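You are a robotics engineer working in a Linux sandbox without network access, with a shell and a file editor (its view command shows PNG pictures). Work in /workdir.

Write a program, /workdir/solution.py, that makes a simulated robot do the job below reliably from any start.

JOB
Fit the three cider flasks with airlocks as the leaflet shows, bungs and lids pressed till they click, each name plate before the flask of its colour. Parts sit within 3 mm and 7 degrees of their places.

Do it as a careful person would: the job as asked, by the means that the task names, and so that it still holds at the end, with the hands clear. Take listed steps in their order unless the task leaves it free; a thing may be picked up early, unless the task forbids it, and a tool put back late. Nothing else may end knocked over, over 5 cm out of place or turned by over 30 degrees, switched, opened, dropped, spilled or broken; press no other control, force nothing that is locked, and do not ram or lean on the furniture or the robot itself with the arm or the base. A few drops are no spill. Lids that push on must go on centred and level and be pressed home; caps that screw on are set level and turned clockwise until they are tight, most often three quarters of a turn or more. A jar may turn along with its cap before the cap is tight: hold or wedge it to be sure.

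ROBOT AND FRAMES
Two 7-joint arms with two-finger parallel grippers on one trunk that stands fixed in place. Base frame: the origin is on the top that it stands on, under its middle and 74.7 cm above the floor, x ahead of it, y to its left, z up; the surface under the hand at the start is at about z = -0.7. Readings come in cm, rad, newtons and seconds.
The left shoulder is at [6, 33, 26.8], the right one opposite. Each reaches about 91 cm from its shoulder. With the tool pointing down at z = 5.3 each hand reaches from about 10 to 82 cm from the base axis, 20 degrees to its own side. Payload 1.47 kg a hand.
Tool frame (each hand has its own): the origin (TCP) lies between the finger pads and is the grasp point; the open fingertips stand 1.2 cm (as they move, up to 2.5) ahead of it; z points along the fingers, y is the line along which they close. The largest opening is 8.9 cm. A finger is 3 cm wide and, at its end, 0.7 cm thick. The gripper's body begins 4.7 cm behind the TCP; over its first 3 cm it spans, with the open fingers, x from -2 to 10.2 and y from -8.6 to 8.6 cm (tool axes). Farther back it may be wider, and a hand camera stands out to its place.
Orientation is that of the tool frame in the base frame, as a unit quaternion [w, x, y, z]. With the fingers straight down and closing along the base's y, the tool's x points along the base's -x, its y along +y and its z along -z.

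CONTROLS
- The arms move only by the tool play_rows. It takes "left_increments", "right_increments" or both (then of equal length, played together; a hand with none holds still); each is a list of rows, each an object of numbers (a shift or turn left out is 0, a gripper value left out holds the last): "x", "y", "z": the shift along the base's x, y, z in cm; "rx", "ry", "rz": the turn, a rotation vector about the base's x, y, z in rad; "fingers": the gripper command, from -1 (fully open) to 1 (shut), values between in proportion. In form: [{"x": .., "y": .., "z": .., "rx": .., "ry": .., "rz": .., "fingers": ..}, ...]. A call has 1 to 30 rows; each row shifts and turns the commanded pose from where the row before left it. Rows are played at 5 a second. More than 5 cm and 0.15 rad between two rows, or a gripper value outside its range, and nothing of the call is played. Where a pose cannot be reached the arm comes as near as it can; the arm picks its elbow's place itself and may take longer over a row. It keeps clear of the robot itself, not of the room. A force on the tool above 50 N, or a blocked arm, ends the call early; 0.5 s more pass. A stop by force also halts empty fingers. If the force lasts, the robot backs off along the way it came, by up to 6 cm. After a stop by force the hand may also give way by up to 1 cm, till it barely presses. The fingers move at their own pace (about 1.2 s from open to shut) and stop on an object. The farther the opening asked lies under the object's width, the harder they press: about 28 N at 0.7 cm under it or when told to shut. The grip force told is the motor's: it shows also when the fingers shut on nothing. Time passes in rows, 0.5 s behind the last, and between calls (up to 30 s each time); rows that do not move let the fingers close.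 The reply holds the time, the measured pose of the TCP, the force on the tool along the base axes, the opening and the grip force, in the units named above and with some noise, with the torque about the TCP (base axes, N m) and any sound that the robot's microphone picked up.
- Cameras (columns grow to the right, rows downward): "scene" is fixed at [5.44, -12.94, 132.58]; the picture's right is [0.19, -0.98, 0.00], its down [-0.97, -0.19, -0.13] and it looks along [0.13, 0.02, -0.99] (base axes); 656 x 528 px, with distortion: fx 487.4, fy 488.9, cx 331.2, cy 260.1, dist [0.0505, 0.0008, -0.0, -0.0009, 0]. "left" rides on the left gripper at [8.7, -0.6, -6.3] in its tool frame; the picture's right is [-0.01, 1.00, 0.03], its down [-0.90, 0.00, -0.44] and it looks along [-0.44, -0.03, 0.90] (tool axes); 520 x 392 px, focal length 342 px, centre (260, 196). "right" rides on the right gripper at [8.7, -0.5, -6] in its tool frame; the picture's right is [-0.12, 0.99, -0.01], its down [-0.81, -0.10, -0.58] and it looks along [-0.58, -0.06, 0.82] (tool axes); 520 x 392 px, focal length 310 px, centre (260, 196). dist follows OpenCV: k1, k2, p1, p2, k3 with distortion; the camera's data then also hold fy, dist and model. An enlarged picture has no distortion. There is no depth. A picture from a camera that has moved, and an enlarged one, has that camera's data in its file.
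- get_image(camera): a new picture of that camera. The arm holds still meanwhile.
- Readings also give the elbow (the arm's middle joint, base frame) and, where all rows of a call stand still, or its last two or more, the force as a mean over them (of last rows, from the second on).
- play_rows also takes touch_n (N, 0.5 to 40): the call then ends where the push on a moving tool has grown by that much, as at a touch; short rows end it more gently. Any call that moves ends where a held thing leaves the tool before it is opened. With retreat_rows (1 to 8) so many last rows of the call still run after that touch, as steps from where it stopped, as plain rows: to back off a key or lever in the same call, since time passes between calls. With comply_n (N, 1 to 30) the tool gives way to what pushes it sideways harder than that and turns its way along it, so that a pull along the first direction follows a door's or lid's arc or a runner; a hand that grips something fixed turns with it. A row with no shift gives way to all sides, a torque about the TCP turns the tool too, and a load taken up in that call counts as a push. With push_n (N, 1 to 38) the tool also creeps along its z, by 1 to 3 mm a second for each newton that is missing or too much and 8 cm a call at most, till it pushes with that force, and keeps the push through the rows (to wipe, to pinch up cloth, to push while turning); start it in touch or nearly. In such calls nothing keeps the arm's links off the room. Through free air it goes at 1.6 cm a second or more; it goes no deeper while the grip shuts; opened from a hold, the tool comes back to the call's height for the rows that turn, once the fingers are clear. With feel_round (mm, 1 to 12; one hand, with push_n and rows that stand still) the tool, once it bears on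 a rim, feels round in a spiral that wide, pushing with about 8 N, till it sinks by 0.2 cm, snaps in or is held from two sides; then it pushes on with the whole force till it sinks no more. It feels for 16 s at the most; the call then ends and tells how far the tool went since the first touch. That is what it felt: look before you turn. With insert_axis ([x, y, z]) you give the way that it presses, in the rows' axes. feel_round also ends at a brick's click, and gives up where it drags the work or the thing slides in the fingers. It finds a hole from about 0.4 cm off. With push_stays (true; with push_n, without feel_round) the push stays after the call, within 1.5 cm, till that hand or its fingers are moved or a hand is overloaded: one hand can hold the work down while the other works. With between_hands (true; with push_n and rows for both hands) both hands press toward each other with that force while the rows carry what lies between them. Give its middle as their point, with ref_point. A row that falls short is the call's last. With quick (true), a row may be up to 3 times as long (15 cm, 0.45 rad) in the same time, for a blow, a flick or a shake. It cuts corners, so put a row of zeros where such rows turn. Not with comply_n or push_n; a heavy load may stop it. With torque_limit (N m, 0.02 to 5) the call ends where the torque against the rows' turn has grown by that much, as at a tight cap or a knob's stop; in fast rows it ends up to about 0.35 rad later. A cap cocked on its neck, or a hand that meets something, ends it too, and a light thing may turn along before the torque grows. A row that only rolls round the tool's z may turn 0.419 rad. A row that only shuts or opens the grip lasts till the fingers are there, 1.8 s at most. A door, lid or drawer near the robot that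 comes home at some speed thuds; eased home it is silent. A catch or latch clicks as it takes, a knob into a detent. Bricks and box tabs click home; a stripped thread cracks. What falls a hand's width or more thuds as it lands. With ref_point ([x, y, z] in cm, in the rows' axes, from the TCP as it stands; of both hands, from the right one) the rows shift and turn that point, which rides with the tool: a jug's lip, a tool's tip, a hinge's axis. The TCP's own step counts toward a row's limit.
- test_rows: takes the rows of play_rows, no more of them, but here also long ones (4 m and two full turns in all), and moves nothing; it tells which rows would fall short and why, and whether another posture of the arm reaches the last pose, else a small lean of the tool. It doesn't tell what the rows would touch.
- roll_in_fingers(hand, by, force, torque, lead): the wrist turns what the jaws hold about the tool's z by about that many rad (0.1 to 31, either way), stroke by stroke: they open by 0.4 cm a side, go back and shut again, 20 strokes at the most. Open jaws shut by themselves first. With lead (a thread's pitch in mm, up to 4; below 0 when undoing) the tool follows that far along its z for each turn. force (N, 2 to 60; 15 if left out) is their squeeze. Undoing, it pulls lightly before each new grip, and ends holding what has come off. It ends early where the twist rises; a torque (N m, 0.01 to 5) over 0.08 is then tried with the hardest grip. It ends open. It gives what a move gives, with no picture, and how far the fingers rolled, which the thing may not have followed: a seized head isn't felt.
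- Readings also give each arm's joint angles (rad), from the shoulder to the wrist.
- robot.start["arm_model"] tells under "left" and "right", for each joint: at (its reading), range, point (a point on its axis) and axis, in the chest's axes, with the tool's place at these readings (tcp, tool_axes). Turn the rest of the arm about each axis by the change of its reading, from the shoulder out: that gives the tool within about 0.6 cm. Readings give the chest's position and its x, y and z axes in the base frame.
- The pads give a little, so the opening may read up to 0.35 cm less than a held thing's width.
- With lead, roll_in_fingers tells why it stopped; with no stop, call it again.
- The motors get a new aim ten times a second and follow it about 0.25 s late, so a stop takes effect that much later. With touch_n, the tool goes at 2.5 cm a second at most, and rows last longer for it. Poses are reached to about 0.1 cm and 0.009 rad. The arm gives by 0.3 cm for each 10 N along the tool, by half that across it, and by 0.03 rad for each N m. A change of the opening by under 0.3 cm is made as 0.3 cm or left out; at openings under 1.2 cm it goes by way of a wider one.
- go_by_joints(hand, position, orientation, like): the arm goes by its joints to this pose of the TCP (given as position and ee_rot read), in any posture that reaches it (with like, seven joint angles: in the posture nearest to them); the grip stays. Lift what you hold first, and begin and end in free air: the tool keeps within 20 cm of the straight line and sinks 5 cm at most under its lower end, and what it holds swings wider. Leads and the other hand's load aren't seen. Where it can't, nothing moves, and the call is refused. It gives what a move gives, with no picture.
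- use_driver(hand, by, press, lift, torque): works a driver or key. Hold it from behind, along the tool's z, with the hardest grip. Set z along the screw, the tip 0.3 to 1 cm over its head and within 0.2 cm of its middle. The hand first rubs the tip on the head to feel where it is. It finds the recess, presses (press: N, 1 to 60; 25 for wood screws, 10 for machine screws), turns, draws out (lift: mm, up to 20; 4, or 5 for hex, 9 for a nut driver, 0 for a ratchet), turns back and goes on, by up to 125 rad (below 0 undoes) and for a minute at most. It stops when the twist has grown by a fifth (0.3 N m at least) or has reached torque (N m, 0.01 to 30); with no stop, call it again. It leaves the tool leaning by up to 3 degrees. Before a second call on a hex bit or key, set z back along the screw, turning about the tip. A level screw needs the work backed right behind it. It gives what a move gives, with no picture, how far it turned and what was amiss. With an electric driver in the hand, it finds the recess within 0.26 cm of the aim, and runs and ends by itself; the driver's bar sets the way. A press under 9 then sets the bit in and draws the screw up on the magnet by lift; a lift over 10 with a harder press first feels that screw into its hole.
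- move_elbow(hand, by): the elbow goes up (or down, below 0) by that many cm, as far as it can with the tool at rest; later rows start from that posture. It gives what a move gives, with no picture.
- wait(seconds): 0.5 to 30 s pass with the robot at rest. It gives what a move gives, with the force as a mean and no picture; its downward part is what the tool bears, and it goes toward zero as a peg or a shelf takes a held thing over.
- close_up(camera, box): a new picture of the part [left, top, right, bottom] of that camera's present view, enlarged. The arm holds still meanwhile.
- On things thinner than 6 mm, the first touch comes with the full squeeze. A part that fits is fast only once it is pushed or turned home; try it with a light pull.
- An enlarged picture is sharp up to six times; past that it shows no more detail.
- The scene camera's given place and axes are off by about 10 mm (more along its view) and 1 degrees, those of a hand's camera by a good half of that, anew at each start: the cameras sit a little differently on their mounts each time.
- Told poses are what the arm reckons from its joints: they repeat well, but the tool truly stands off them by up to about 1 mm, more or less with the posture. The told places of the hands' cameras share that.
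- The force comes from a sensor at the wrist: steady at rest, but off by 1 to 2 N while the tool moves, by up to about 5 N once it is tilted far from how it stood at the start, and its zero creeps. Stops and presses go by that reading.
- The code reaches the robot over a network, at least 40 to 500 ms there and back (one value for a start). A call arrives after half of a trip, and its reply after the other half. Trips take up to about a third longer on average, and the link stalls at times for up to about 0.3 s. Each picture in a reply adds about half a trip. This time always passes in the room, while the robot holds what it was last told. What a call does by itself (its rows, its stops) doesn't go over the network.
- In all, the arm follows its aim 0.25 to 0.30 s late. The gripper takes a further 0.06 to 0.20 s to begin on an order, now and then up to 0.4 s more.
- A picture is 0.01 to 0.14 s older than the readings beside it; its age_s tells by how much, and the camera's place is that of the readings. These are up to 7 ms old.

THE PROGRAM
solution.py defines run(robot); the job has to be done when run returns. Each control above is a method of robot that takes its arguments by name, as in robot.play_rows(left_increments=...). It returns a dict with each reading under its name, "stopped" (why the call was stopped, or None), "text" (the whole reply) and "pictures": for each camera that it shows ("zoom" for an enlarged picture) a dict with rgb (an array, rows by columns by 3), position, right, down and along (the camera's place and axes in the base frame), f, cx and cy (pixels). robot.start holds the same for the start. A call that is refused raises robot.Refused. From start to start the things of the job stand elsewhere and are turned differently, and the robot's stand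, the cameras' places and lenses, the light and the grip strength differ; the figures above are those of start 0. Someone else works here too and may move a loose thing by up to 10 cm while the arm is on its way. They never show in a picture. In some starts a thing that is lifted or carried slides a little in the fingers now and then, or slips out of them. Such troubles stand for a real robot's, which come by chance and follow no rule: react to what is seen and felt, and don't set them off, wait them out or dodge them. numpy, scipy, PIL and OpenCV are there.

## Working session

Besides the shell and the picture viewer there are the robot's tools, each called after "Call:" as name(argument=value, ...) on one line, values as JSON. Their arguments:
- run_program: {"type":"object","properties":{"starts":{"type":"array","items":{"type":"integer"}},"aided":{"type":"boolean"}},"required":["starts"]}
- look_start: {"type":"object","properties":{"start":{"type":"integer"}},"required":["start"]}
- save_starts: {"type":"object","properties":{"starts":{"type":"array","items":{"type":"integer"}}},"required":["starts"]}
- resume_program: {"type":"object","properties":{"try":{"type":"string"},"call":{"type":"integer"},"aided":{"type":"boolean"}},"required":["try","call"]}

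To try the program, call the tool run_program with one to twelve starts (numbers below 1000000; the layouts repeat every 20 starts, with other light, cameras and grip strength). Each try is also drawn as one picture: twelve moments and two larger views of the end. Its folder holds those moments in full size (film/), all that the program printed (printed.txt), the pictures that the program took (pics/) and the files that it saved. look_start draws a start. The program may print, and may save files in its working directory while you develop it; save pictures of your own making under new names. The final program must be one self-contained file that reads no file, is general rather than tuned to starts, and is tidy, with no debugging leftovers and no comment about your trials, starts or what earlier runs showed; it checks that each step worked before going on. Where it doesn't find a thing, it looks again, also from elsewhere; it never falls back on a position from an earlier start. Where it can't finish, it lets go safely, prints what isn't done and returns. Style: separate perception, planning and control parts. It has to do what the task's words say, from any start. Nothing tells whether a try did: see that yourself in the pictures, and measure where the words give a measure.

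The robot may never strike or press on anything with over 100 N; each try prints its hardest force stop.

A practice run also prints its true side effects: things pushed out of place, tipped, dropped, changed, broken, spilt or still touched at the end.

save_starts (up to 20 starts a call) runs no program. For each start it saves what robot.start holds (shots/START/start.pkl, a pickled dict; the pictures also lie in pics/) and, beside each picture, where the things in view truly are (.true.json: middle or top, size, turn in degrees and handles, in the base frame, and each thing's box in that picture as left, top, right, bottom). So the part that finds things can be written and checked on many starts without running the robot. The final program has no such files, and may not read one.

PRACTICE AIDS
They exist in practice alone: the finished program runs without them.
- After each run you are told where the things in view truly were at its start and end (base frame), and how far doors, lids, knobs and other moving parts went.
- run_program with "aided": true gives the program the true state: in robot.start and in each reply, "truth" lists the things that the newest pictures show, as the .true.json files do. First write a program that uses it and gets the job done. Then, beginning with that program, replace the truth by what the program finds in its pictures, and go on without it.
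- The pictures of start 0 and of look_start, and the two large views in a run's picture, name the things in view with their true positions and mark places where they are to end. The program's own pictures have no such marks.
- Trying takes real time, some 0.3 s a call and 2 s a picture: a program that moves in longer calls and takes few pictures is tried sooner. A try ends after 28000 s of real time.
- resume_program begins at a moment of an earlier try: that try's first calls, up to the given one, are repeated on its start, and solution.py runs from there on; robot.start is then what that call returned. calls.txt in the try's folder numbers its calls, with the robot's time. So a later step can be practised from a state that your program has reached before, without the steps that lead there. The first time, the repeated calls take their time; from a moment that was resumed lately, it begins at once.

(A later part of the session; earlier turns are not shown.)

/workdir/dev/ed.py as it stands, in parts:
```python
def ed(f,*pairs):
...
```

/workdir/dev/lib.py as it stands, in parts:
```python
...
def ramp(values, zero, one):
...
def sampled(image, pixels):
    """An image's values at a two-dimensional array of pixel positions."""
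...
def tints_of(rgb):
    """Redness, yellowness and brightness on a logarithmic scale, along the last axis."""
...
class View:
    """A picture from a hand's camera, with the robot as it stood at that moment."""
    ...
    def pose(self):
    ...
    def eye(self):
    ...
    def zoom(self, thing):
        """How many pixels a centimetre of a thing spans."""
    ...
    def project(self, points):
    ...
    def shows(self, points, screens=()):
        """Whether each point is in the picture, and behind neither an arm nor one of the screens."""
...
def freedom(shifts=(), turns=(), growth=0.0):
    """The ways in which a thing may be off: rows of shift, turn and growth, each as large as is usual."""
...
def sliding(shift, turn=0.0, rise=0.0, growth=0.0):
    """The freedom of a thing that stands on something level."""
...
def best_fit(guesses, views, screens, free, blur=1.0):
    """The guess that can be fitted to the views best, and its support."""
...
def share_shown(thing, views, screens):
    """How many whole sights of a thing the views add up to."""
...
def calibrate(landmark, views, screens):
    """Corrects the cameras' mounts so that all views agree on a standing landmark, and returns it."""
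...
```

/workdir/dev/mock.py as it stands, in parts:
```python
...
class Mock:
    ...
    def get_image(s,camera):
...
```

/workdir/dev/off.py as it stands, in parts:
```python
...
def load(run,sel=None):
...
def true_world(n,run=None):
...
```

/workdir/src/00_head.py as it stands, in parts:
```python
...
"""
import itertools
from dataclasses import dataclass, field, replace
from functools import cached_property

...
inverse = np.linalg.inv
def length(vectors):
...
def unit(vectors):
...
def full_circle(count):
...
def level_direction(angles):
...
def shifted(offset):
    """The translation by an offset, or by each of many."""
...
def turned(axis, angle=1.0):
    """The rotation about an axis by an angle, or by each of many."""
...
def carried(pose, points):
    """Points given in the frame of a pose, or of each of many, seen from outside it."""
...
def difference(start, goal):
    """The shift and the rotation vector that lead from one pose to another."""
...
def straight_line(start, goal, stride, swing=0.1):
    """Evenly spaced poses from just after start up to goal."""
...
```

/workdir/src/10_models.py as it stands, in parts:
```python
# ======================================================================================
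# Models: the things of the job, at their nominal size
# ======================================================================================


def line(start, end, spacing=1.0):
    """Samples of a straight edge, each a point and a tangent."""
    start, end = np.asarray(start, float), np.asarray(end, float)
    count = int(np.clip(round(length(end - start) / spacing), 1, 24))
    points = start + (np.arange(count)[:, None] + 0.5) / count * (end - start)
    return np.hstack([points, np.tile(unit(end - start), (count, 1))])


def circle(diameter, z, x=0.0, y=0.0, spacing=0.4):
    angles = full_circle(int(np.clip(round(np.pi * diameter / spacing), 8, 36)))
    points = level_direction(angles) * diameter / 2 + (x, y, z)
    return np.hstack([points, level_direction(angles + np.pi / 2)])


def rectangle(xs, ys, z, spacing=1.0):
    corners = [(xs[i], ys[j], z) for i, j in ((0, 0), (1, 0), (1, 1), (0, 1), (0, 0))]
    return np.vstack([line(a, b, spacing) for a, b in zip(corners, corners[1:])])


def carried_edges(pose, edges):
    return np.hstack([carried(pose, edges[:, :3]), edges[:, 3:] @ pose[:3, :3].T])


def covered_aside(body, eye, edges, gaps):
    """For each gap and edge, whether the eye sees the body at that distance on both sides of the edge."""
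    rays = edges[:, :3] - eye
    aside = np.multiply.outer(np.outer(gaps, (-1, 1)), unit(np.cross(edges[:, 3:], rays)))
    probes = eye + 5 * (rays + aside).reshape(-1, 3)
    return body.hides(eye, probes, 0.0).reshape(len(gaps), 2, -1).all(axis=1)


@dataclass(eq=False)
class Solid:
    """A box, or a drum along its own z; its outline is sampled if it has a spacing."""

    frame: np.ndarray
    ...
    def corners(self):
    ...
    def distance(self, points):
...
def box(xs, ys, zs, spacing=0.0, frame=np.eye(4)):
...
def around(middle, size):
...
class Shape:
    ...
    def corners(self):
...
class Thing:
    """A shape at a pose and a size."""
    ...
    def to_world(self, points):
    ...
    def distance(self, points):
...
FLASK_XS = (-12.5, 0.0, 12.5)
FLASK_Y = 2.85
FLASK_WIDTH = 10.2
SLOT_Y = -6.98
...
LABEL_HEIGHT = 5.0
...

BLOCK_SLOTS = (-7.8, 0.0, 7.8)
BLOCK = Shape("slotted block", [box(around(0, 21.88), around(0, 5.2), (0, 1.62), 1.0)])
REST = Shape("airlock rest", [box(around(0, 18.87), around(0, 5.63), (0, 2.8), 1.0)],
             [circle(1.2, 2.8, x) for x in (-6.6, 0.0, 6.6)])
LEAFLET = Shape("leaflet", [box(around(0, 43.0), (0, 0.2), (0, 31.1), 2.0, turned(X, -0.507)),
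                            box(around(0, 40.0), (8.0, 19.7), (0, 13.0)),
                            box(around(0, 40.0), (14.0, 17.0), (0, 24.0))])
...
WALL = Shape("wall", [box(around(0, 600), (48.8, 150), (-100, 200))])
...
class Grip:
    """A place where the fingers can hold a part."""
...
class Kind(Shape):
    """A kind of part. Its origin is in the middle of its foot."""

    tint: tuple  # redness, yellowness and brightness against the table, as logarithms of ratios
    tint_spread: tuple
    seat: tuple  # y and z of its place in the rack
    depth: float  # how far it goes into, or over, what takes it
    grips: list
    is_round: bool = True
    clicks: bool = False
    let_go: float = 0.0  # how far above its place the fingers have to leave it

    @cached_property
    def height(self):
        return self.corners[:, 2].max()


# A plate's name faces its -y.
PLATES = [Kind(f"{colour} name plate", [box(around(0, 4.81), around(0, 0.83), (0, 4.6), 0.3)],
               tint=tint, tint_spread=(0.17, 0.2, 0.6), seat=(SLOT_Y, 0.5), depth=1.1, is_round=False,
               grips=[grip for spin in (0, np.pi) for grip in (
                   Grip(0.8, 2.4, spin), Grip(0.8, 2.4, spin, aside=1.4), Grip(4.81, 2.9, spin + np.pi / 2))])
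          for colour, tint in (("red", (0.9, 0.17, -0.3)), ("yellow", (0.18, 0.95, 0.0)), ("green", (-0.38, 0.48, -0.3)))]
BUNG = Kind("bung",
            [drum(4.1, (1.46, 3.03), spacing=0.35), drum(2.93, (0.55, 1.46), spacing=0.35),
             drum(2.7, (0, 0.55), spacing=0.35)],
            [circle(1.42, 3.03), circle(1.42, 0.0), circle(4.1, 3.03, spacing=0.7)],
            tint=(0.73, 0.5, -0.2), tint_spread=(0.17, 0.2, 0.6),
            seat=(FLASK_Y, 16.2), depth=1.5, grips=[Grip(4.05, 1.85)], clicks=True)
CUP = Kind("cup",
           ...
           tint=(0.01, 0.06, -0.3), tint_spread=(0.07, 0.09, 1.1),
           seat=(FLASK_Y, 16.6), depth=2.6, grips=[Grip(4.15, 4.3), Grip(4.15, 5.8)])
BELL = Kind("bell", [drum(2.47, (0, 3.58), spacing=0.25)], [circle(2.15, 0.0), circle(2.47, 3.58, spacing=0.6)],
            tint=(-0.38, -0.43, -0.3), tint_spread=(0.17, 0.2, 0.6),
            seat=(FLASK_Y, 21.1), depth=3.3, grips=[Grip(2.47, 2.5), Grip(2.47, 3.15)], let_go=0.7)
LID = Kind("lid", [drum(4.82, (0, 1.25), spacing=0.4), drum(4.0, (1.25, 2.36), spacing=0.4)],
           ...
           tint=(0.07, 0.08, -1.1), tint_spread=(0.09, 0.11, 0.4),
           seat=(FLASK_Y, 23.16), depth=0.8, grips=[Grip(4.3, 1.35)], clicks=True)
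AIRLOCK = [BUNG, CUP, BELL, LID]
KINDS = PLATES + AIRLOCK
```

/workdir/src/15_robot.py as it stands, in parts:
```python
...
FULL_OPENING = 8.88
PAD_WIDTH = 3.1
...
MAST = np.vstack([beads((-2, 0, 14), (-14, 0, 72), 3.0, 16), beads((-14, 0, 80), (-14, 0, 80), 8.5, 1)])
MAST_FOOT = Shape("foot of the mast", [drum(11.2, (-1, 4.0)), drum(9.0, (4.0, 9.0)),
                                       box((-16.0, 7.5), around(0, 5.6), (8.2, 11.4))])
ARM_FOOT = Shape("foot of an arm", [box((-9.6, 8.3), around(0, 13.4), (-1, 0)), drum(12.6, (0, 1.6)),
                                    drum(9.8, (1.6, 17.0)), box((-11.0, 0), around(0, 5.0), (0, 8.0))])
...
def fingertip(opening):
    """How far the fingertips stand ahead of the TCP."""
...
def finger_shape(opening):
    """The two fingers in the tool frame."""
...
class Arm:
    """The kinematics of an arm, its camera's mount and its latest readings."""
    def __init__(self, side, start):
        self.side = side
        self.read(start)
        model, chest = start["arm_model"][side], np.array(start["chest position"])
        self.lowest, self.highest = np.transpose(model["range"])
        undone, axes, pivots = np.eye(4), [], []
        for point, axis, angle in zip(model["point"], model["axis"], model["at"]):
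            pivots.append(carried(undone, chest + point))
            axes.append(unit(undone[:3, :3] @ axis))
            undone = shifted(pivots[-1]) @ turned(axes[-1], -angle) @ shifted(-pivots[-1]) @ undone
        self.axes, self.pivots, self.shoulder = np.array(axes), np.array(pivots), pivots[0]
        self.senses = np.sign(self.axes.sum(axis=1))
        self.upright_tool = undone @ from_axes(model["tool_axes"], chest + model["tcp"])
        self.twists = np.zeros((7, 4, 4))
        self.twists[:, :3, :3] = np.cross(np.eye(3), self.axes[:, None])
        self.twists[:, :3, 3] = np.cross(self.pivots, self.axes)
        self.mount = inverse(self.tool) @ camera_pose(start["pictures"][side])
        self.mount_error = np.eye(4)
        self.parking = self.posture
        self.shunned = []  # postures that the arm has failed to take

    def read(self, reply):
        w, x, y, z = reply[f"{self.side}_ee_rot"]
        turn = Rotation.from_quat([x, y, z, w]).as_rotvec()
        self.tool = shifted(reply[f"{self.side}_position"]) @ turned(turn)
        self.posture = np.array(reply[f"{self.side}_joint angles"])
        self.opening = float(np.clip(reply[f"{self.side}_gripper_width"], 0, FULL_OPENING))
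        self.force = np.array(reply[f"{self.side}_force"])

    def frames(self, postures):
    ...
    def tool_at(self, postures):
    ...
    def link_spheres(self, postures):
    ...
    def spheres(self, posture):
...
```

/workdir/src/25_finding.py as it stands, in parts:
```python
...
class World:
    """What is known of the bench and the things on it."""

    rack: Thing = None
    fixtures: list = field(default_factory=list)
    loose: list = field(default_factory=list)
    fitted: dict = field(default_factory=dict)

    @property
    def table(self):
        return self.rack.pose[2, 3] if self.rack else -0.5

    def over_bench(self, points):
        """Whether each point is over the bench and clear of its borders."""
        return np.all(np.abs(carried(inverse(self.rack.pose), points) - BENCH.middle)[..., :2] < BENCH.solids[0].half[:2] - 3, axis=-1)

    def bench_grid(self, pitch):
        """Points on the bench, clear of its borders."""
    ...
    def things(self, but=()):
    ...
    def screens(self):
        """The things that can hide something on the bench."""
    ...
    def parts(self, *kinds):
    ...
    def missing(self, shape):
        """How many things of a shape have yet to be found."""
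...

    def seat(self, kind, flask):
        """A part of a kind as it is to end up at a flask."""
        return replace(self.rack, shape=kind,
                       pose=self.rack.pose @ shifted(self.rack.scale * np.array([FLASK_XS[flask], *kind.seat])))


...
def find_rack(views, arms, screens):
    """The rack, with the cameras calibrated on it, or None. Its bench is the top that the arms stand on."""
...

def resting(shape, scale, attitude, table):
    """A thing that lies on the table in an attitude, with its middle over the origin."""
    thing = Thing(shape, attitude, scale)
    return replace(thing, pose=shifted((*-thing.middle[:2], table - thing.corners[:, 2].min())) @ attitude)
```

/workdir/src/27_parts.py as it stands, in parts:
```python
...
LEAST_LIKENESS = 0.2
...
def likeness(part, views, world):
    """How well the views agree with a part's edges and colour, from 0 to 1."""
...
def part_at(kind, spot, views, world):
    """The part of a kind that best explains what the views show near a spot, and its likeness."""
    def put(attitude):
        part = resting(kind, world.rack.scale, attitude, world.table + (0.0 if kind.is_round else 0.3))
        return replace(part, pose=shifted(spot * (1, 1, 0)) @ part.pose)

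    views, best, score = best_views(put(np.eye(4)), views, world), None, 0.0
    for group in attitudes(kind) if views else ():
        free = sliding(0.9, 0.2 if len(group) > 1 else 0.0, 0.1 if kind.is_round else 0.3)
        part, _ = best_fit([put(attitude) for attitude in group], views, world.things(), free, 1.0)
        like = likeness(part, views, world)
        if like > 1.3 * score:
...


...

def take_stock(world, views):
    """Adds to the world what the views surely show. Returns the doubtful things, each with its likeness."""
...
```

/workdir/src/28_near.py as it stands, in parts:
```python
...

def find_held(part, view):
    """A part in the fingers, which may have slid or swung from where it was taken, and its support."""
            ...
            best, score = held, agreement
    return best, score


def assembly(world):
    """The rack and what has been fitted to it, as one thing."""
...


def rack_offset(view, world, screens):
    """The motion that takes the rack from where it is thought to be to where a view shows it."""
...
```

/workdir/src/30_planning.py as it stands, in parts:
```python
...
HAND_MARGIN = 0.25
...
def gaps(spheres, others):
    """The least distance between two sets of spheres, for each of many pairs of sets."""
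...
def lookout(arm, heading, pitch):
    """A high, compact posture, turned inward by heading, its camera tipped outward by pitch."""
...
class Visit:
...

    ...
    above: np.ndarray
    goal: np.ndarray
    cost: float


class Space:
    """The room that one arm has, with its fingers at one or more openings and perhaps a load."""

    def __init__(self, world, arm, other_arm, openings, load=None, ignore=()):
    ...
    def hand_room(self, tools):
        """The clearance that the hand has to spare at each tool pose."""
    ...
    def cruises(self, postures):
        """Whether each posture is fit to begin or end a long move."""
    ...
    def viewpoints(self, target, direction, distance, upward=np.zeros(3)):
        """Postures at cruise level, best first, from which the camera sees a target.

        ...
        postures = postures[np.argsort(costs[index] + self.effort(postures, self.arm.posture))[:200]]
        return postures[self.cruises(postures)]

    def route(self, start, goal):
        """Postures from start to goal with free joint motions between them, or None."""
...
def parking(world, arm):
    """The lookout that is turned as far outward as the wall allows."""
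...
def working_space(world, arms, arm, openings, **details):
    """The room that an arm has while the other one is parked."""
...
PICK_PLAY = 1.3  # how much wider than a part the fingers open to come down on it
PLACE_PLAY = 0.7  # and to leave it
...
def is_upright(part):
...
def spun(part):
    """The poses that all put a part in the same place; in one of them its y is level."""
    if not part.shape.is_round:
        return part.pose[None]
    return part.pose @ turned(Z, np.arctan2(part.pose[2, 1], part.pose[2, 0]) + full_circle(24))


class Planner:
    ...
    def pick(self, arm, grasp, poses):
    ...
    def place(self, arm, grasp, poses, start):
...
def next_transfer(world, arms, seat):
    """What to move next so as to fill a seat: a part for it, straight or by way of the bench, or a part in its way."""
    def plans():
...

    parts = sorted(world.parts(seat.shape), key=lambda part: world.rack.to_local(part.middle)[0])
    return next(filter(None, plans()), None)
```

```bash
cd /workdir && python - <<'E'
import sys; sys.path.insert(0,'dev')
from ed import ed
ed('00_head.py',"import itertools\n","import itertools\nfrom contextlib import suppress\n")
ed('10_models.py',
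"""    is_round: bool = True
    clicks: bool = False
""","""    squeeze: float  # how far the fingers are told to close beyond its width
    press: float  # the force with which it is pressed home
    is_round: bool = True
    clicks: bool = False
""",
("# A plate's name faces","BUNG = Kind"),'''PLATES = [Kind(f"{colour} name plate", [box(around(0, 4.81), around(0, 0.83), (0, 4.6), 0.3)],
               tint=tint, tint_spread=(0.17, 0.2, 0.6), seat=(SLOT_Y, 0.5), depth=1.1,
               grips=[Grip(0.8, 2.4), Grip(0.8, 2.4, aside=1.4), Grip(4.81, 2.9, spin=np.pi / 2)],
               squeeze=1.2, press=8, is_round=False)
          for colour, tint in (("red", (0.9, 0.17, -0.3)), ("yellow", (0.18, 0.95, 0.0)),
                               ("green", (-0.38, 0.48, -0.3)))]
NAME_HEIGHT = 2.85  # a plate bears its name on both faces
''',
"grips=[Grip(4.05, 1.85)], clicks=True)","grips=[Grip(4.05, 1.85)], squeeze=1.5, press=40, clicks=True)",
"Grip(4.15, 5.8)])","Grip(4.15, 5.8)], squeeze=0.8, press=25)",
"Grip(2.47, 3.15)], let_go=0.7)","Grip(2.47, 3.15)], squeeze=0.7, press=0,\n            let_go=0.7)",
"grips=[Grip(4.3, 1.35)], clicks=True)","grips=[Grip(4.3, 1.4)], squeeze=1.5, press=40, clicks=True)",
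"KINDS = PLATES + AIRLOCK\n","KINDS = PLATES + AIRLOCK\nFURNITURE = [LEAFLET, BLOCK, REST]\n")
ed('15_robot.py',
"""        self.shunned = []  # postures that the arm has failed to take
""","""        self.shunned = []  # postures that the arm has failed to take
        self.way_back = []  # the tool poses by which it has come down from cruise level
        self.load = None  # the part in its fingers, in the tool frame
""",
"""        self.force = np.array(reply[f"{self.side}_force"])
""","""        self.is_gripping = reply[f"{self.side}_gripper_force"] > 4 and self.opening > 0.3

    @property
    def heading(self):
        \"\"\"How far inward the hand stands from straight ahead of the shoulder, in degrees.\"\"\"
        x, y, _ = self.tool[:3, 3] - self.shoulder
        return np.degrees(np.arctan2(y, x)) * self.senses[0]
""")
ed('25_finding.py',
"""    fitted: dict = field(default_factory=dict)
""","""    fitted: dict = field(default_factory=dict)  # by kind and flask
    losses: list = field(default_factory=list)  # places where something has gone missing
""",
"""    def seat(self, kind, flask):""","""    def lose(self, thing):
        self.loose = [other for other in self.loose if other is not thing]
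        self.losses.append(np.append(thing.middle[:2], self.table + 2))

    def seat(self, kind, flask):""",
"""def resting(shape""",'''def match_plates(views, world):
    """For each flask, the name plate that has the colour of its band; None if the views leave doubt."""
    rack, normals, tints = world.rack, level_direction(full_circle(36)), []
    for x in FLASK_XS:
        band = rack.to_world((FLASK_WIDTH / 2 + 0.15) * normals + (x, FLASK_Y, LABEL_HEIGHT))
        colours = []
        for view in views:
            facing = np.sum(unit(view.eye - band) @ rack.pose[:3, :3] * normals, axis=1)
            shown = view.shows(band, [*world.screens(), view.fingers]) & (facing > 0.25)
            colours += list(sampled(view.rgb, view.project(band)[None])[0, shown])
        if len(colours) < 5:
            return None
        tints.append(np.median(tints_of(np.array(colours)), axis=0)[:2])
    misfits = {plates: np.sum(np.subtract(tints, [plate.tint[:2] for plate in plates]) ** 2)
               for plates in itertools.permutations(PLATES)}
    best, second, *_ = sorted(misfits, key=misfits.get)
    return best if misfits[second] - misfits[best] > 0.2 else None


def least_seen(views, world, wanted, tried):
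    """The middle of the largest part of the bench that the views show less often than wanted, or None."""
    grid = world.bench_grid(2.0) + Z
    cells = grid.reshape(-1, 3)
    sights = sum(view.shows(cells, [*world.screens(), view.fingers]) * ramp(length(cells - view.eye), 110, 75)
                 for view in views)
    need = ramp(sights + np.zeros(len(cells)), wanted, 0) ** 2
    need *= np.min([thing.distance(cells) - 1.5 for thing in world.things()]
                   + [length(cells - spot) - 8 for spot in tried], axis=0) > 0
    scores = need * cv2.GaussianBlur(need.reshape(grid.shape[:2]), (0, 0), 6).ravel()
    return cells[scores.argmax()] if scores.max() > 0.04 / wanted else None


def resting(shape''')
ed('27_parts.py',
"""def take_stock(world, views):""",'''def name_upright(plate, views):
    """A lying plate, turned about its middle so that its name reads the right way up."""
    face = np.mgrid[-1.9:2:0.1, 0:1, -1.9:2:0.1].reshape(3, -1).T
    ink = np.zeros(len(face))
    for view in views:
        points = plate.to_world(face + plate.shape.middle) + 0.4 * Z
        colours = sampled(view.rgb, view.project(points)[None])[0]
        ink += length(colours - np.median(colours, axis=0))
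    spins = turned(Y, full_circle(4))
    heights = face @ spins[:, :3, 2].T + plate.shape.middle[2]
    spin = spins[np.argmax(ink @ ramp(np.abs(heights - NAME_HEIGHT), 0.9, 0.3))]
    middle = plate.scale * plate.shape.middle
    return replace(plate, pose=plate.pose @ shifted(middle) @ spin @ shifted(-middle))


def take_stock(world, views):''',
"""        part = resting(kind, world.rack.scale, attitude, world.table + (0.0 if kind.is_round else 0.3))
""","""        in_block = not kind.is_round and attitude[2, 2] > 0.5
        part = resting(kind, world.rack.scale, attitude, world.table + in_block * BLOCK_FLOOR)
""",
"""        free = sliding(0.9, 0.2 if len(group) > 1 else 0.0, 0.1 if kind.is_round else 0.3)
""","""        free = sliding(0.9, 0.2 if len(group) > 1 else 0.0)
""",
"""            break
    return best, score
""","""            break
    if best and not kind.is_round and not is_upright(best):
        best = name_upright(best, views)
    return best, score
""")
ed('10_models.py',"BLOCK_SLOTS = (-7.8, 0.0, 7.8)\n","BLOCK_SLOTS = (-7.8, 0.0, 7.8)\nBLOCK_FLOOR = 0.6\n")
ed('28_near.py',
("def find_held","def assembly"),'''def follow_up(world, view):
    """Corrects the loose things by a fresh view, and forgets those that it shows to be gone."""
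    for thing in sorted(world.loose, key=view.zoom, reverse=True):
        if view.zoom(thing) > 6 and share_shown(thing, [view], world.screens()) > 0.45:
            is_part = thing.shape in KINDS
            can_turn = not (is_part and thing.shape.is_round and abs(thing.pose[2, 2]) > 0.8)
            seen, score = best_fit([thing], [view], world.screens(), sliding(0.4, 0.25 / thing.radius * can_turn))
            score = likeness(seen, [view], world) if is_part else score
            if score < LEAST_LIKENESS:
                world.lose(thing)
            elif is_part:
                thing.pose = seen.pose


def find_held(part, view):
    """A part in the fingers, which may have slid or swung from where it was taken."""
    x, y, z = view.tool[:3, :3].T
    across = unit(np.cross(y, part.middle - view.eye))
    steady, score = best_fit([part], [view], (), freedom([0.15 * across, 0.1 * y], 0.002 * np.eye(3)))
    slid, slid_score = best_fit([part], [view], (), freedom([0.6 * x, 0.1 * y, 0.6 * z], [0.2 * y]))
    return slid if slid_score > 1.25 * score else steady


''',
"""def rack_offset(view, world, screens):""",'''def find_seated(seat, view, world):
    """The part that a view shows at or next to a seat, or None."""
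    offset = rack_offset(view, world, [seat])
    part, _ = best_fit([replace(seat, pose=offset @ seat.pose)], [view], world.screens(), sliding(0.25))
    return replace(part, pose=inverse(offset) @ part.pose) if likeness(part, [view], world) > LEAST_LIKENESS else None


def rack_offset(view, world, screens):''')
ed('30_planning.py',
"""    goal: np.ndarray
    cost: float

""","""    goal: np.ndarray
    cost: float

    def moved(self, motion):
        return replace(self, look=motion @ self.look, above=motion @ self.above, goal=motion @ self.goal)

""",
"""        return postures[self.cruises(postures)]
""","""        postures = postures[self.cruises(postures)]
        eyes = (self.arm.tool_at(postures) @ self.arm.mount)[:, :3, 3]
        sights = np.insert(np.linspace(eyes, target, 12, axis=1)[:, 3:], 3, 4.0, axis=2)
        hidden = np.minimum(gaps(sights, self.arm.link_spheres(postures)), gaps(sights, self.robot)) < 0
        return postures[np.argsort(hidden, kind="stable")]
""",
("    if not part.shape.is_round:\n        return part.pose[None]","    return part.pose @ turned(Z, np.arctan2"),"""    if not part.shape.is_round:
        return part.pose @ turned(Z, full_circle(2))
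""",
"""    return next(filter(None, plans()), None)""","""    parts = [part for part in parts if length(part.middle - seat.middle) < 4] or parts
    return next(filter(None, plans()), None)""")
open('src/40_control.py','w').write('''# ======================================================================================
# Control: the arms and their cameras
# ======================================================================================

TOUCH = 4.0  # the least force that is told from the sensor's noise


class Setback(Exception):
    """A step did not work out; what comes next depends on what is then seen."""


class Driver:
    """Moves one arm at a time, and keeps the other one out of its way."""

    def __init__(self, robot, world):
        self.robot, self.world = robot, world
        self.arms = [Arm(side, robot.start) for side in ("left", "right")]
        self.clicks = 0

    def other(self, arm):
        return self.arms[arm is self.arms[0]]

    def space(self, arm, opening, **details):
        return working_space(self.world, self.arms, arm, opening, **details)

    def call(self, control, **arguments):
        """Runs a control that moves, and takes in its readings."""
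        try:
            reply = getattr(self.robot, control)(**arguments)
        except self.robot.Refused as refusal:
            raise Setback(f"{control} was refused: {refusal}") from refusal
        self.clicks += any(sound in str(reply.get("heard")) for sound in ("snap", "click"))
        for arm in self.arms:
            arm.read(reply)
        for arm in self.arms:
            if arm.load and not arm.is_gripping:
                lost, arm.load = replace(arm.load, pose=arm.tool @ arm.load.pose), None
                self.world.lose(lost)
                raise Setback(f"the {lost.shape.name} has left the fingers")
        return reply

    def look(self, arm):
        picture = self.robot.get_image(camera=arm.side)["pictures"][arm.side]
        other = self.other(arm)
        return View(picture, arm, np.vstack([MAST, arm.link_spheres(arm.posture), other.spheres(other.posture)]))

    def play(self, arm, rows, **options):
        for first in range(0, len(rows), 30):
            reply = self.call("play_rows", **{f"{arm.side}_increments": rows[first:first + 30]}, **options)
            if reply["stopped"]:
                break
        return reply

    def set_fingers(self, arm, opening):
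        self.play(arm, [{"fingers": float(np.clip(1 - 2 * opening / FULL_OPENING, -1, 1))}] * 2)

    def move(self, arm, goal, stride=3.0, **options):
        """Takes the tool straight to a pose. Returns whether nothing stopped it."""
        poses = [arm.tool, *straight_line(arm.tool, goal, stride)]
        steps = [np.concatenate(difference(*pair)).tolist() for pair in itertools.pairwise(poses)]
        rows = [dict(zip(("x", "y", "z", "rx", "ry", "rz"), step)) for step in steps]
        return not self.play(arm, rows, **options)["stopped"]

    def reach(self, arm, goal, gently=False):
        """Takes the tool through free air to a pose, and notes the way back."""
        arm.way_back.append(arm.tool)
        for _ in range(3):
            unhindered = self.move(arm, goal, 0.5, touch_n=TOUCH) if gently else self.move(arm, goal)
            shift, turn = difference(arm.tool, goal)
            if length(shift) < 0.25 and length(turn) < 0.03:
                return
            gently = gently or not unhindered
        raise Setback(f"the {arm.side} hand is held up {length(shift):.1f} cm from its aim")

    def back_out(self, arm, keep=0):
        """Retraces the way by which the hand has come down, but for its first so many legs."""
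        for goal in arm.way_back[keep:][::-1]:
            if not self.move(arm, goal):
                raise Setback(f"the {arm.side} hand is held up on its way back")
            arm.way_back.pop()

    def sink(self, arm, goal, force):
        """Goes down through a pose until a force is met. Returns how far above the pose the tool ends."""
        self.move(arm, shifted(-(0.5 + 0.07 * force) * Z) @ goal, 0.25, touch_n=force)
        return arm.tool[2, 3] - goal[2, 3]

    def travel(self, arm, posture):
        """Takes an arm to a posture by its joints, at cruise level."""
        self.back_out(arm)
        other = self.other(arm)
        space = Space(self.world, arm, other.spheres(other.posture), arm.opening, arm.load)
        stops = space.route(arm.posture, posture)
        if stops is None:
            arm.shunned.append(posture)
            raise Setback(f"the {arm.side} arm has no free way")
        for stop in stops:
            tool = arm.tool_at(stop)
            x, y, z, w = Rotation.from_matrix(tool[:3, :3]).as_quat().tolist()
            reply = self.call("go_by_joints", hand=arm.side, position=tool[:3, 3].tolist(),
                              orientation=[w, x, y, z], like=stop.tolist())
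            if reply["stopped"]:
                raise Setback(reply["stopped"])

    def park(self, arm):
        if arm.way_back or np.abs(arm.posture - arm.parking).max() > 0.3:
            self.travel(arm, arm.parking)

    def bring(self, arm, posture):
        self.park(self.other(arm))
        self.travel(arm, posture)

    def enter(self, visit):
        self.bring(visit.arm, visit.entry_posture)
        self.reach(visit.arm, visit.look)


# ======================================================================================
# Control: looking round
# ======================================================================================

# Whence the rack is looked at: the bearing in its frame, the angle from the vertical, and the picture's top.
RACK_SIGHTS = np.radians([(0, 35, 90), (90, 40, 90), (180, 35, 90), (-90, 15, 0)])


class Scout:
    """Takes the pictures from which the world is known."""

    def __init__(self, driver):
        self.driver, self.world, self.arms = driver, driver.world, driver.arms

    def look_at(self, target, direction, distance, upward=np.zeros(3), arms=None):
        """A list with a view of a target by the handiest arm; it is empty if no arm can take one."""
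        for arm in arms or sorted(self.arms, key=lambda arm: abs(length((target - arm.shoulder)[:2]) - 35)):
            for posture in self.driver.space(arm, arm.opening).viewpoints(target, direction, distance, upward)[:9:8]:
                with suppress(Setback):
                    self.driver.bring(arm, posture)
                    return [self.driver.look(arm)]
        return []

    def locate_rack(self):
        """Looks out from high up until the rack is found. Returns the views."""
        headings, views = {arm: min(arm.heading, 25) for arm in self.arms}, []
        for turn, pitch in ((0, -12), (35, -12), (0, -30), (0, 10), (70, -12)):
            for arm in sorted(self.arms, key=lambda arm: -arm.tool[2, 3]):
                with suppress(Setback):
                    self.driver.bring(arm, lookout(arm, headings[arm] + turn, pitch))
                    arm.parking = arm.parking if turn else arm.posture
                    views.append(self.driver.look(arm))
            self.world.rack = views and find_rack(views, self.arms, self.world.fixtures)
            if self.world.rack:
                return views
        raise Setback("the rack is not to be seen")

    def study_rack(self, views, swerve):
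        """Adds views from all round the rack, and calibrates the cameras on it."""
        rack = self.world.rack
        for arm in sorted(self.arms, key=lambda arm: -length(arm.shoulder - rack.middle)):
            for bearing, slant, top in RACK_SIGHTS:
                direction = np.cos(slant) * Z + np.sin(slant) * level_direction(bearing + swerve)
                direction, upward = np.array([direction, level_direction(top)]) @ rack.pose[:3, :3].T
                views += self.look_at(rack.middle, direction, 46, upward, [arm])
        self.world.rack = calibrate(rack, views, self.world.fixtures[:-1])

    def survey(self):
        """Finds the rack and all that lies about. Returns the kind of name plate for each flask."""
        world = self.world
        world.fixtures = [Thing(ARM_FOOT, shifted(arm.shoulder * (1, 1, 0))) for arm in self.arms]
        world.fixtures.append(Thing(MAST_FOOT, np.eye(4)))
        views = self.locate_rack()
        world.fixtures.append(Thing(WALL, world.rack.pose))
        for arm in self.arms:
            arm.parking = parking(world, arm)
        for swerve in (0.0, 0.6, -0.6):
            self.study_rack(views, swerve)
            if plates := match_plates(views, world):
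                self.search(views, FURNITURE)
                return plates
        raise Setback("the colours of the flasks can't be told apart")

    def search(self, views, furniture=()):
        """Looks over the bench until all parts, and any furniture asked for, are found or no place is left."""
        world, tried, doubtful = self.world, [], {}
        for count in range(16):
            doubtful = take_stock(world, views) if views else {}
            wants_parts = any(map(world.missing, KINDS))
            if not (wants_parts or world.losses or any(map(world.missing, furniture))):
                break
            unsure = [thing.middle for thing in sorted(doubtful, key=doubtful.get, reverse=True)
                      if sum(length(thing.middle - spot) < 6 for spot in tried) < 1 + (thing.shape in KINDS)]
            if world.losses:
                target = world.losses.pop()
            else:
                unseen = least_seen(views, world, 2.5 if wants_parts else 1.0, tried)
                target = unsure[0] if unsure and (count % 3 < 2 or unseen is None) else unseen
            if target is None:
                break
            tried.append(target)
            away = unit((target - world.rack.middle) * (1, 1, 0))
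            for view in self.look_at(target, Z + 0.2 * away + 0.3 * level_direction(2.4 * count), 46):
                views.append(view)
        for thing in sorted(doubtful, key=doubtful.get, reverse=True):
            if world.missing(thing.shape):
                world.loose.append(thing)


# ======================================================================================
# Control: moving the parts
# ======================================================================================

SEATING_PLAY = 0.35  # how far above its place a part may seem to stop and still be in it
BELL_PLAY = 0.2  # how far off the middle a part that nothing centres may be left
HELD_PRESS = 28.0  # with more than this, a part slides in the fingers


class Fitter:
    """Carries out one transfer."""

    def __init__(self, driver, transfer):
        self.driver, self.world, self.transfer = driver, driver.world, transfer
        self.arm, self.kind, self.width = transfer.pick.arm, transfer.part.shape, transfer.grasp.width
        self.origin = transfer.pick

    def part_at(self, visit):
        """The part as it stands when the hand is at the goal of a visit."""
        return replace(self.transfer.part, pose=visit.goal @ inverse(self.transfer.grasp.pose))

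    def has_room(self, visit, play):
        space = self.driver.space(self.arm, (self.width, self.width + play), ignore=[self.transfer.part])
        return space.hand_room(np.array([visit.above, visit.goal])).min() > -HAND_MARGIN

    def take(self):
        """Looks at the part from near by, and grips it."""
        driver, arm, part = self.driver, self.arm, self.transfer.part
        driver.back_out(arm)
        driver.set_fingers(arm, self.width + PICK_PLAY)
        driver.enter(self.origin)
        planned = replace(part)
        follow_up(self.world, driver.look(arm))
        self.origin = visit = self.origin.moved(part.pose @ inverse(planned.pose))
        if self.world.losses or length(part.corners - planned.corners).max() > 1.2 or not self.has_room(visit, PICK_PLAY):
            raise Setback(f"the {self.kind.name} or something near it is not where it was seen")
        driver.move(arm, visit.look)
        driver.reach(arm, visit.above, gently=True)
        driver.reach(arm, visit.goal, gently=True)
        driver.set_fingers(arm, self.width - self.kind.squeeze)
        if not arm.is_gripping or abs(arm.opening - self.width) > 0.75:
            driver.set_fingers(arm, self.width + PICK_PLAY)
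            raise Setback(f"the fingers have not closed on the {self.kind.name}")
        self.world.loose.remove(part)
        in_hand = inverse(arm.tool) @ self.part_at(visit).pose
        arm.load = replace(part, pose=shifted(-replace(part, pose=in_hand).middle * Y) @ in_hand)

    def line_up(self, planned, at_rack):
        """Brings the held part over its place, as the camera sees both. Returns the corrected visit."""
        driver, arm = self.driver, self.arm
        for _ in range(3):
            view = driver.look(arm)
            held = find_held(replace(arm.load, pose=view.tool @ arm.load.pose), view)
            arm.load = replace(held, pose=inverse(view.tool) @ held.pose)
            offset = rack_offset(view, self.world, [held]) if at_rack else np.eye(4)
            goal = offset @ self.part_at(planned).pose @ inverse(arm.load.pose)
            visit = planned.moved(goal @ inverse(planned.goal))
            visit.above = shifted(planned.above[:3, 3] - planned.goal[:3, 3]) @ goal
            if at_rack and not self.has_room(visit, PLACE_PLAY):
                raise Setback(f"the {self.kind.name} sits too far askew in the fingers")
            shift, turn = difference(arm.tool, visit.above)
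            driver.move(arm, visit.above, 1.0)
            if length(shift) < 0.4 and length(turn) < 0.05:
                break
        return visit

    def let_go(self):
        self.arm.load = None
        self.driver.set_fingers(self.arm, max(self.width, self.arm.opening) + PLACE_PLAY)

    def set_down(self, planned):
        """Rests the part on the bench, or in the place from which it was taken."""
        driver, arm = self.driver, self.arm
        driver.enter(planned)
        driver.reach(arm, planned.above, gently=True)
        visit = self.line_up(planned, at_rack=False)
        arm.way_back.append(arm.tool)
        for _ in range(3):
            if driver.sink(arm, visit.goal, TOUCH) < SEATING_PLAY:
                break
        self.let_go()
        self.world.loose.append(self.part_at(planned))

    def insert(self, goal):
        """Lowers the held part into its place, feeling for it if need be. Returns whether it is in."""
        driver, arm = self.driver, self.arm
        if self.kind.let_go:
            return any(driver.move(arm, goal, 0.4, touch_n=TOUCH) and driver.move(arm, goal) for _ in range(2))
        for force in (TOUCH, 1.5 * TOUCH, 2 * TOUCH):
            if driver.sink(arm, goal, force) < SEATING_PLAY:
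                return True
        driver.play(arm, [{}] * 10, push_n=min(self.kind.press + 2, HELD_PRESS), feel_round=5, insert_axis=[0, 0, -1])
        return arm.tool[2, 3] - goal[2, 3] < max(SEATING_PLAY, 0.4 * self.kind.depth)

    def press_home(self, visit):
        """Presses on the part's top with the fingertips. Returns how far above its place it ends."""
        driver, arm, part = self.driver, self.arm, self.transfer.seat
        opening, tool = max(self.width - 1.3, 0.0), arm.tool
        corner = -PAD_WIDTH / 2 * np.clip(tool[2, 0] / 0.2, -1, 1)
        tip = carried(tool, (corner, 0, fingertip(opening)))
        tip[2] = Thing(finger_shape(opening), tool).corners[:, 2].min()
        touching = shifted(part.to_world(self.kind.height * Z) - tip) @ tool
        driver.move(arm, shifted((touching[2, 3] + 1.2 - tool[2, 3]) * Z) @ tool, 1.0)
        arm.way_back[2:] = [arm.tool]
        driver.set_fingers(arm, opening)
        driver.move(arm, shifted(1.2 * Z) @ touching)
        arm.way_back.append(arm.tool)
        height = driver.sink(arm, touching, TOUCH)
        return driver.sink(arm, touching, self.kind.press) if height > -0.55 else height

    def seat(self):
        """Puts the part into its seat and checks that it is home; if not, it counts as loose or lost again."""
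        driver, arm, seat = self.driver, self.arm, self.transfer.seat
        driver.enter(self.transfer.place)
        driver.reach(arm, self.transfer.place.above)
        clicks = driver.clicks
        for _ in range(3):
            driver.back_out(arm, keep=2)
            visit = self.line_up(self.transfer.place, at_rack=True)
            arm.way_back.append(arm.tool)
            if self.insert(visit.goal) or self.kind.clicks and driver.clicks > clicks:
                break
        else:
            raise Setback(f"the {self.kind.name} does not go into its place")
        if self.kind.clicks and driver.clicks == clicks:
            driver.sink(arm, arm.tool, HELD_PRESS)
        self.let_go()
        if self.kind.clicks and driver.clicks > clicks:
            return
        self.world.loose.append(part := replace(seat))
        if self.kind.press:
            height = self.press_home(visit)
            found = replace(seat, pose=shifted(height * Z) @ seat.pose) if height > -0.55 else None
            is_home = driver.clicks > clicks if self.kind.clicks else height < SEATING_PLAY
        else:
            driver.back_out(arm, keep=1)
            found = find_seated(seat, driver.look(arm), self.world)
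            is_home = found and length(found.middle - seat.middle) < BELL_PLAY
        if not found:
            self.world.lose(part)
            raise Setback(f"the {self.kind.name} is not where it was left")
        if not is_home:
            part.pose = found.pose
            raise Setback(f"the {self.kind.name} is not home")
        self.world.loose.remove(part)


# ======================================================================================
# Control: the job
# ======================================================================================

FLASK_ORDER = (1, 0, 2)  # the middle flask is the hardest to get at once the others are fitted
ATTEMPTS = 8


class Job:
    """Works through the leaflet's steps."""

    def __init__(self, robot):
        self.world = World()
        self.driver = Driver(robot, self.world)
        self.scout = Scout(self.driver)

    def attempt(self, kind, flask):
        """Makes one transfer towards filling a seat. Returns False if there is none to be made."""
        world, driver = self.world, self.driver
        if world.losses or not world.parts(kind):
            self.scout.search([])
        transfer = next_transfer(world, driver.arms, world.seat(kind, flask))
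        if not transfer:
            return False
        fitter = Fitter(driver, transfer)
        try:
            fitter.take()
            if transfer.seat:
                fitter.seat()
                world.fitted[kind, flask] = transfer.seat
            else:
                fitter.set_down(transfer.place)
            driver.back_out(fitter.arm)
        except Setback as setback:
            print(f"Setback: {setback}.")
            self.recover(fitter)
        return True

    def recover(self, fitter):
        """Puts back what is still held, and lifts the hand clear."""
        for _ in range(3):
            with suppress(Setback):
                if fitter.arm.load:
                    fitter.set_down(fitter.origin)
                self.driver.back_out(fitter.arm)
                return
        raise Setback(f"the {fitter.arm.side} hand can't be got clear")

    def fill(self, kind, flask):
        for _ in range(ATTEMPTS):
            if (kind, flask) in self.world.fitted or not self.attempt(kind, flask):
                break

    def work(self):
        plates = self.scout.survey()
        for flask in FLASK_ORDER:
            self.fill(plates[flask], flask)
        for step, kind in enumerate(AIRLOCK):
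            for flask in FLASK_ORDER:
                if step == 0 or (AIRLOCK[step - 1], flask) in self.world.fitted:
                    self.fill(kind, flask)

    def report(self):
        undone = []
        for flask, where in enumerate(("left", "middle", "right")):
            for name, kinds in [("name plate", PLATES)] + [(kind.name, [kind]) for kind in AIRLOCK]:
                if not any((kind, flask) in self.world.fitted for kind in kinds):
                    undone.append(f"the {name} of the {where} flask")
        print("Not done: " + ", ".join(undone) + "." if undone else "All three flasks are fitted.")


def run(robot):
    job = Job(robot)
    try:
        job.work()
    except Setback as setback:
        print(f"Giving up: {setback}.")
    job.report()
''')
E
python dev/build.py
cat > tmp/t2.py <<'E'
import sys; sys.path.insert(0,'/workdir/dev')
from off import *
for n in range(20):
    w,A,V=true_world(n); t=time.time()
    m=match_plates(V,w); print(n,m and [k.name[0] for k in m],[bool(match_plates([v],w)) and ''.join(k.name[0] for k in match_plates([v],w)) for v in V],least_seen(V,w,1,[]),least_seen(V,w,2.5,[]))
E
python tmp/t2.py
```

```text
2032 lines
0 ['r', 'y', 'g'] [False, False, False, False, False, False, False, False, False, False, False, False] [70.09 50.3   0.35] [56.66 45.85  0.35]
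1 ['r', 'y', 'g'] ['ryg', False, False, False, False, False, False, False, False, False, False, False, False, False] [125.56  18.98   0.16] [-12.45  -7.1    0.16]
2 ['r', 'y', 'g'] [False, False, False, False, False, False, False, False, False, False, False, False, False] [69.07 -8.08  0.46] [68.82 -4.09  0.46]
3 ['r', 'y', 'g'] ['ryg', False, False, False, False, False, False, False, False, False, False] [77.67 26.49  0.87] [77.67 26.49  0.87]
4 ['r', 'y', 'g'] [False, False, False, False, False, False, False, False, False, False, False, False] [ 32.57 -94.53   0.58] [ 28.47 -92.73   0.58]
5 ['r', 'y', 'g'] [False, False, False, False, False, False, False, False, False, False, False, False, False] [74.35 27.59  0.28] [74.35 27.59  0.28]
6 ['r', 'y', 'g'] [False, False, False, False, False, False, False, False, False, False, False, False, False, False] [77.65  4.93  0.67] [76.65 12.86  0.67]
7 None [False, False, False, False, False, False, False, False, False, False, False, False, False] [-9.65 36.54  0.11] [68.69 52.74  0.11]
8 None [False, False, False, False, False, False, False, False, False, False, False, False, False, False] [79.64 23.27  0.69] [80.44 35.24  0.69]
9 ['r', 'y', 'g'] [False, False, False, False, False, False, False, False, False, False, False, False] [-22.56   6.26   0.8 ] [-25.97  11.19   0.8 ]
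10 ['r', 'y', 'g'] [False, False, False, False, False, False, False, 'ryg', False, False, False] [-32.66 -41.     0.5 ] [-32.66 -41.     0.5 ]
11 ['r', 'y', 'g'] [False, False, 'ryg', False, 'ryg', False, False, False, False, False, False, False] [-31.05 -43.06   0.95] [-31.05 -43.06   0.95]
12 ['r', 'y', 'g'] ['ryg', 'ryg', False, False, False, False, False, False, False, False, False, False, False] [ 76.78 -21.34   0.6 ] [ 76.35 -19.39   0.6 ]
13 ['r', 'y', 'g'] [False, False, False, False, False, False, False, False, False, False, False, False] [71.88 92.27  0.28] [-7.9  86.42  0.28]
14 ['r', 'y', 'g'] [False, False, False, False, False, False, False, False, False, False, False, False] [76.88 17.15  0.4 ] [75.78 25.08  0.4 ]
15 ['r', 'y', 'g'] [False, False, False, False, False, False, False, False, False, False, False, False, False] [69.95 43.98  0.69] [63.99 43.27  0.69]
16 ['r', 'y', 'g'] [False, False, False, False, False, False, False, False, False, False, False] [ 63.8 -38.4   0.3] [74.79 18.55  0.3 ]
17 None [False, False, False, False, False, False, False, False, False, False, False, False, False] [73.18  9.49 -0.04] [70.82 23.29 -0.04]
18 ['r', 'y', 'g'] [False, False, False, False, False, False, False, False, False, False, False, False, False, False] [71.73 48.78  0.87] [71.73 48.78  0.87]
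19 ['r', 'y', 'g'] [False, False, False, False, False, False, False, False, False, False, False, False] [83.06 25.3   0.16] [83.06 25.3   0.16]
```

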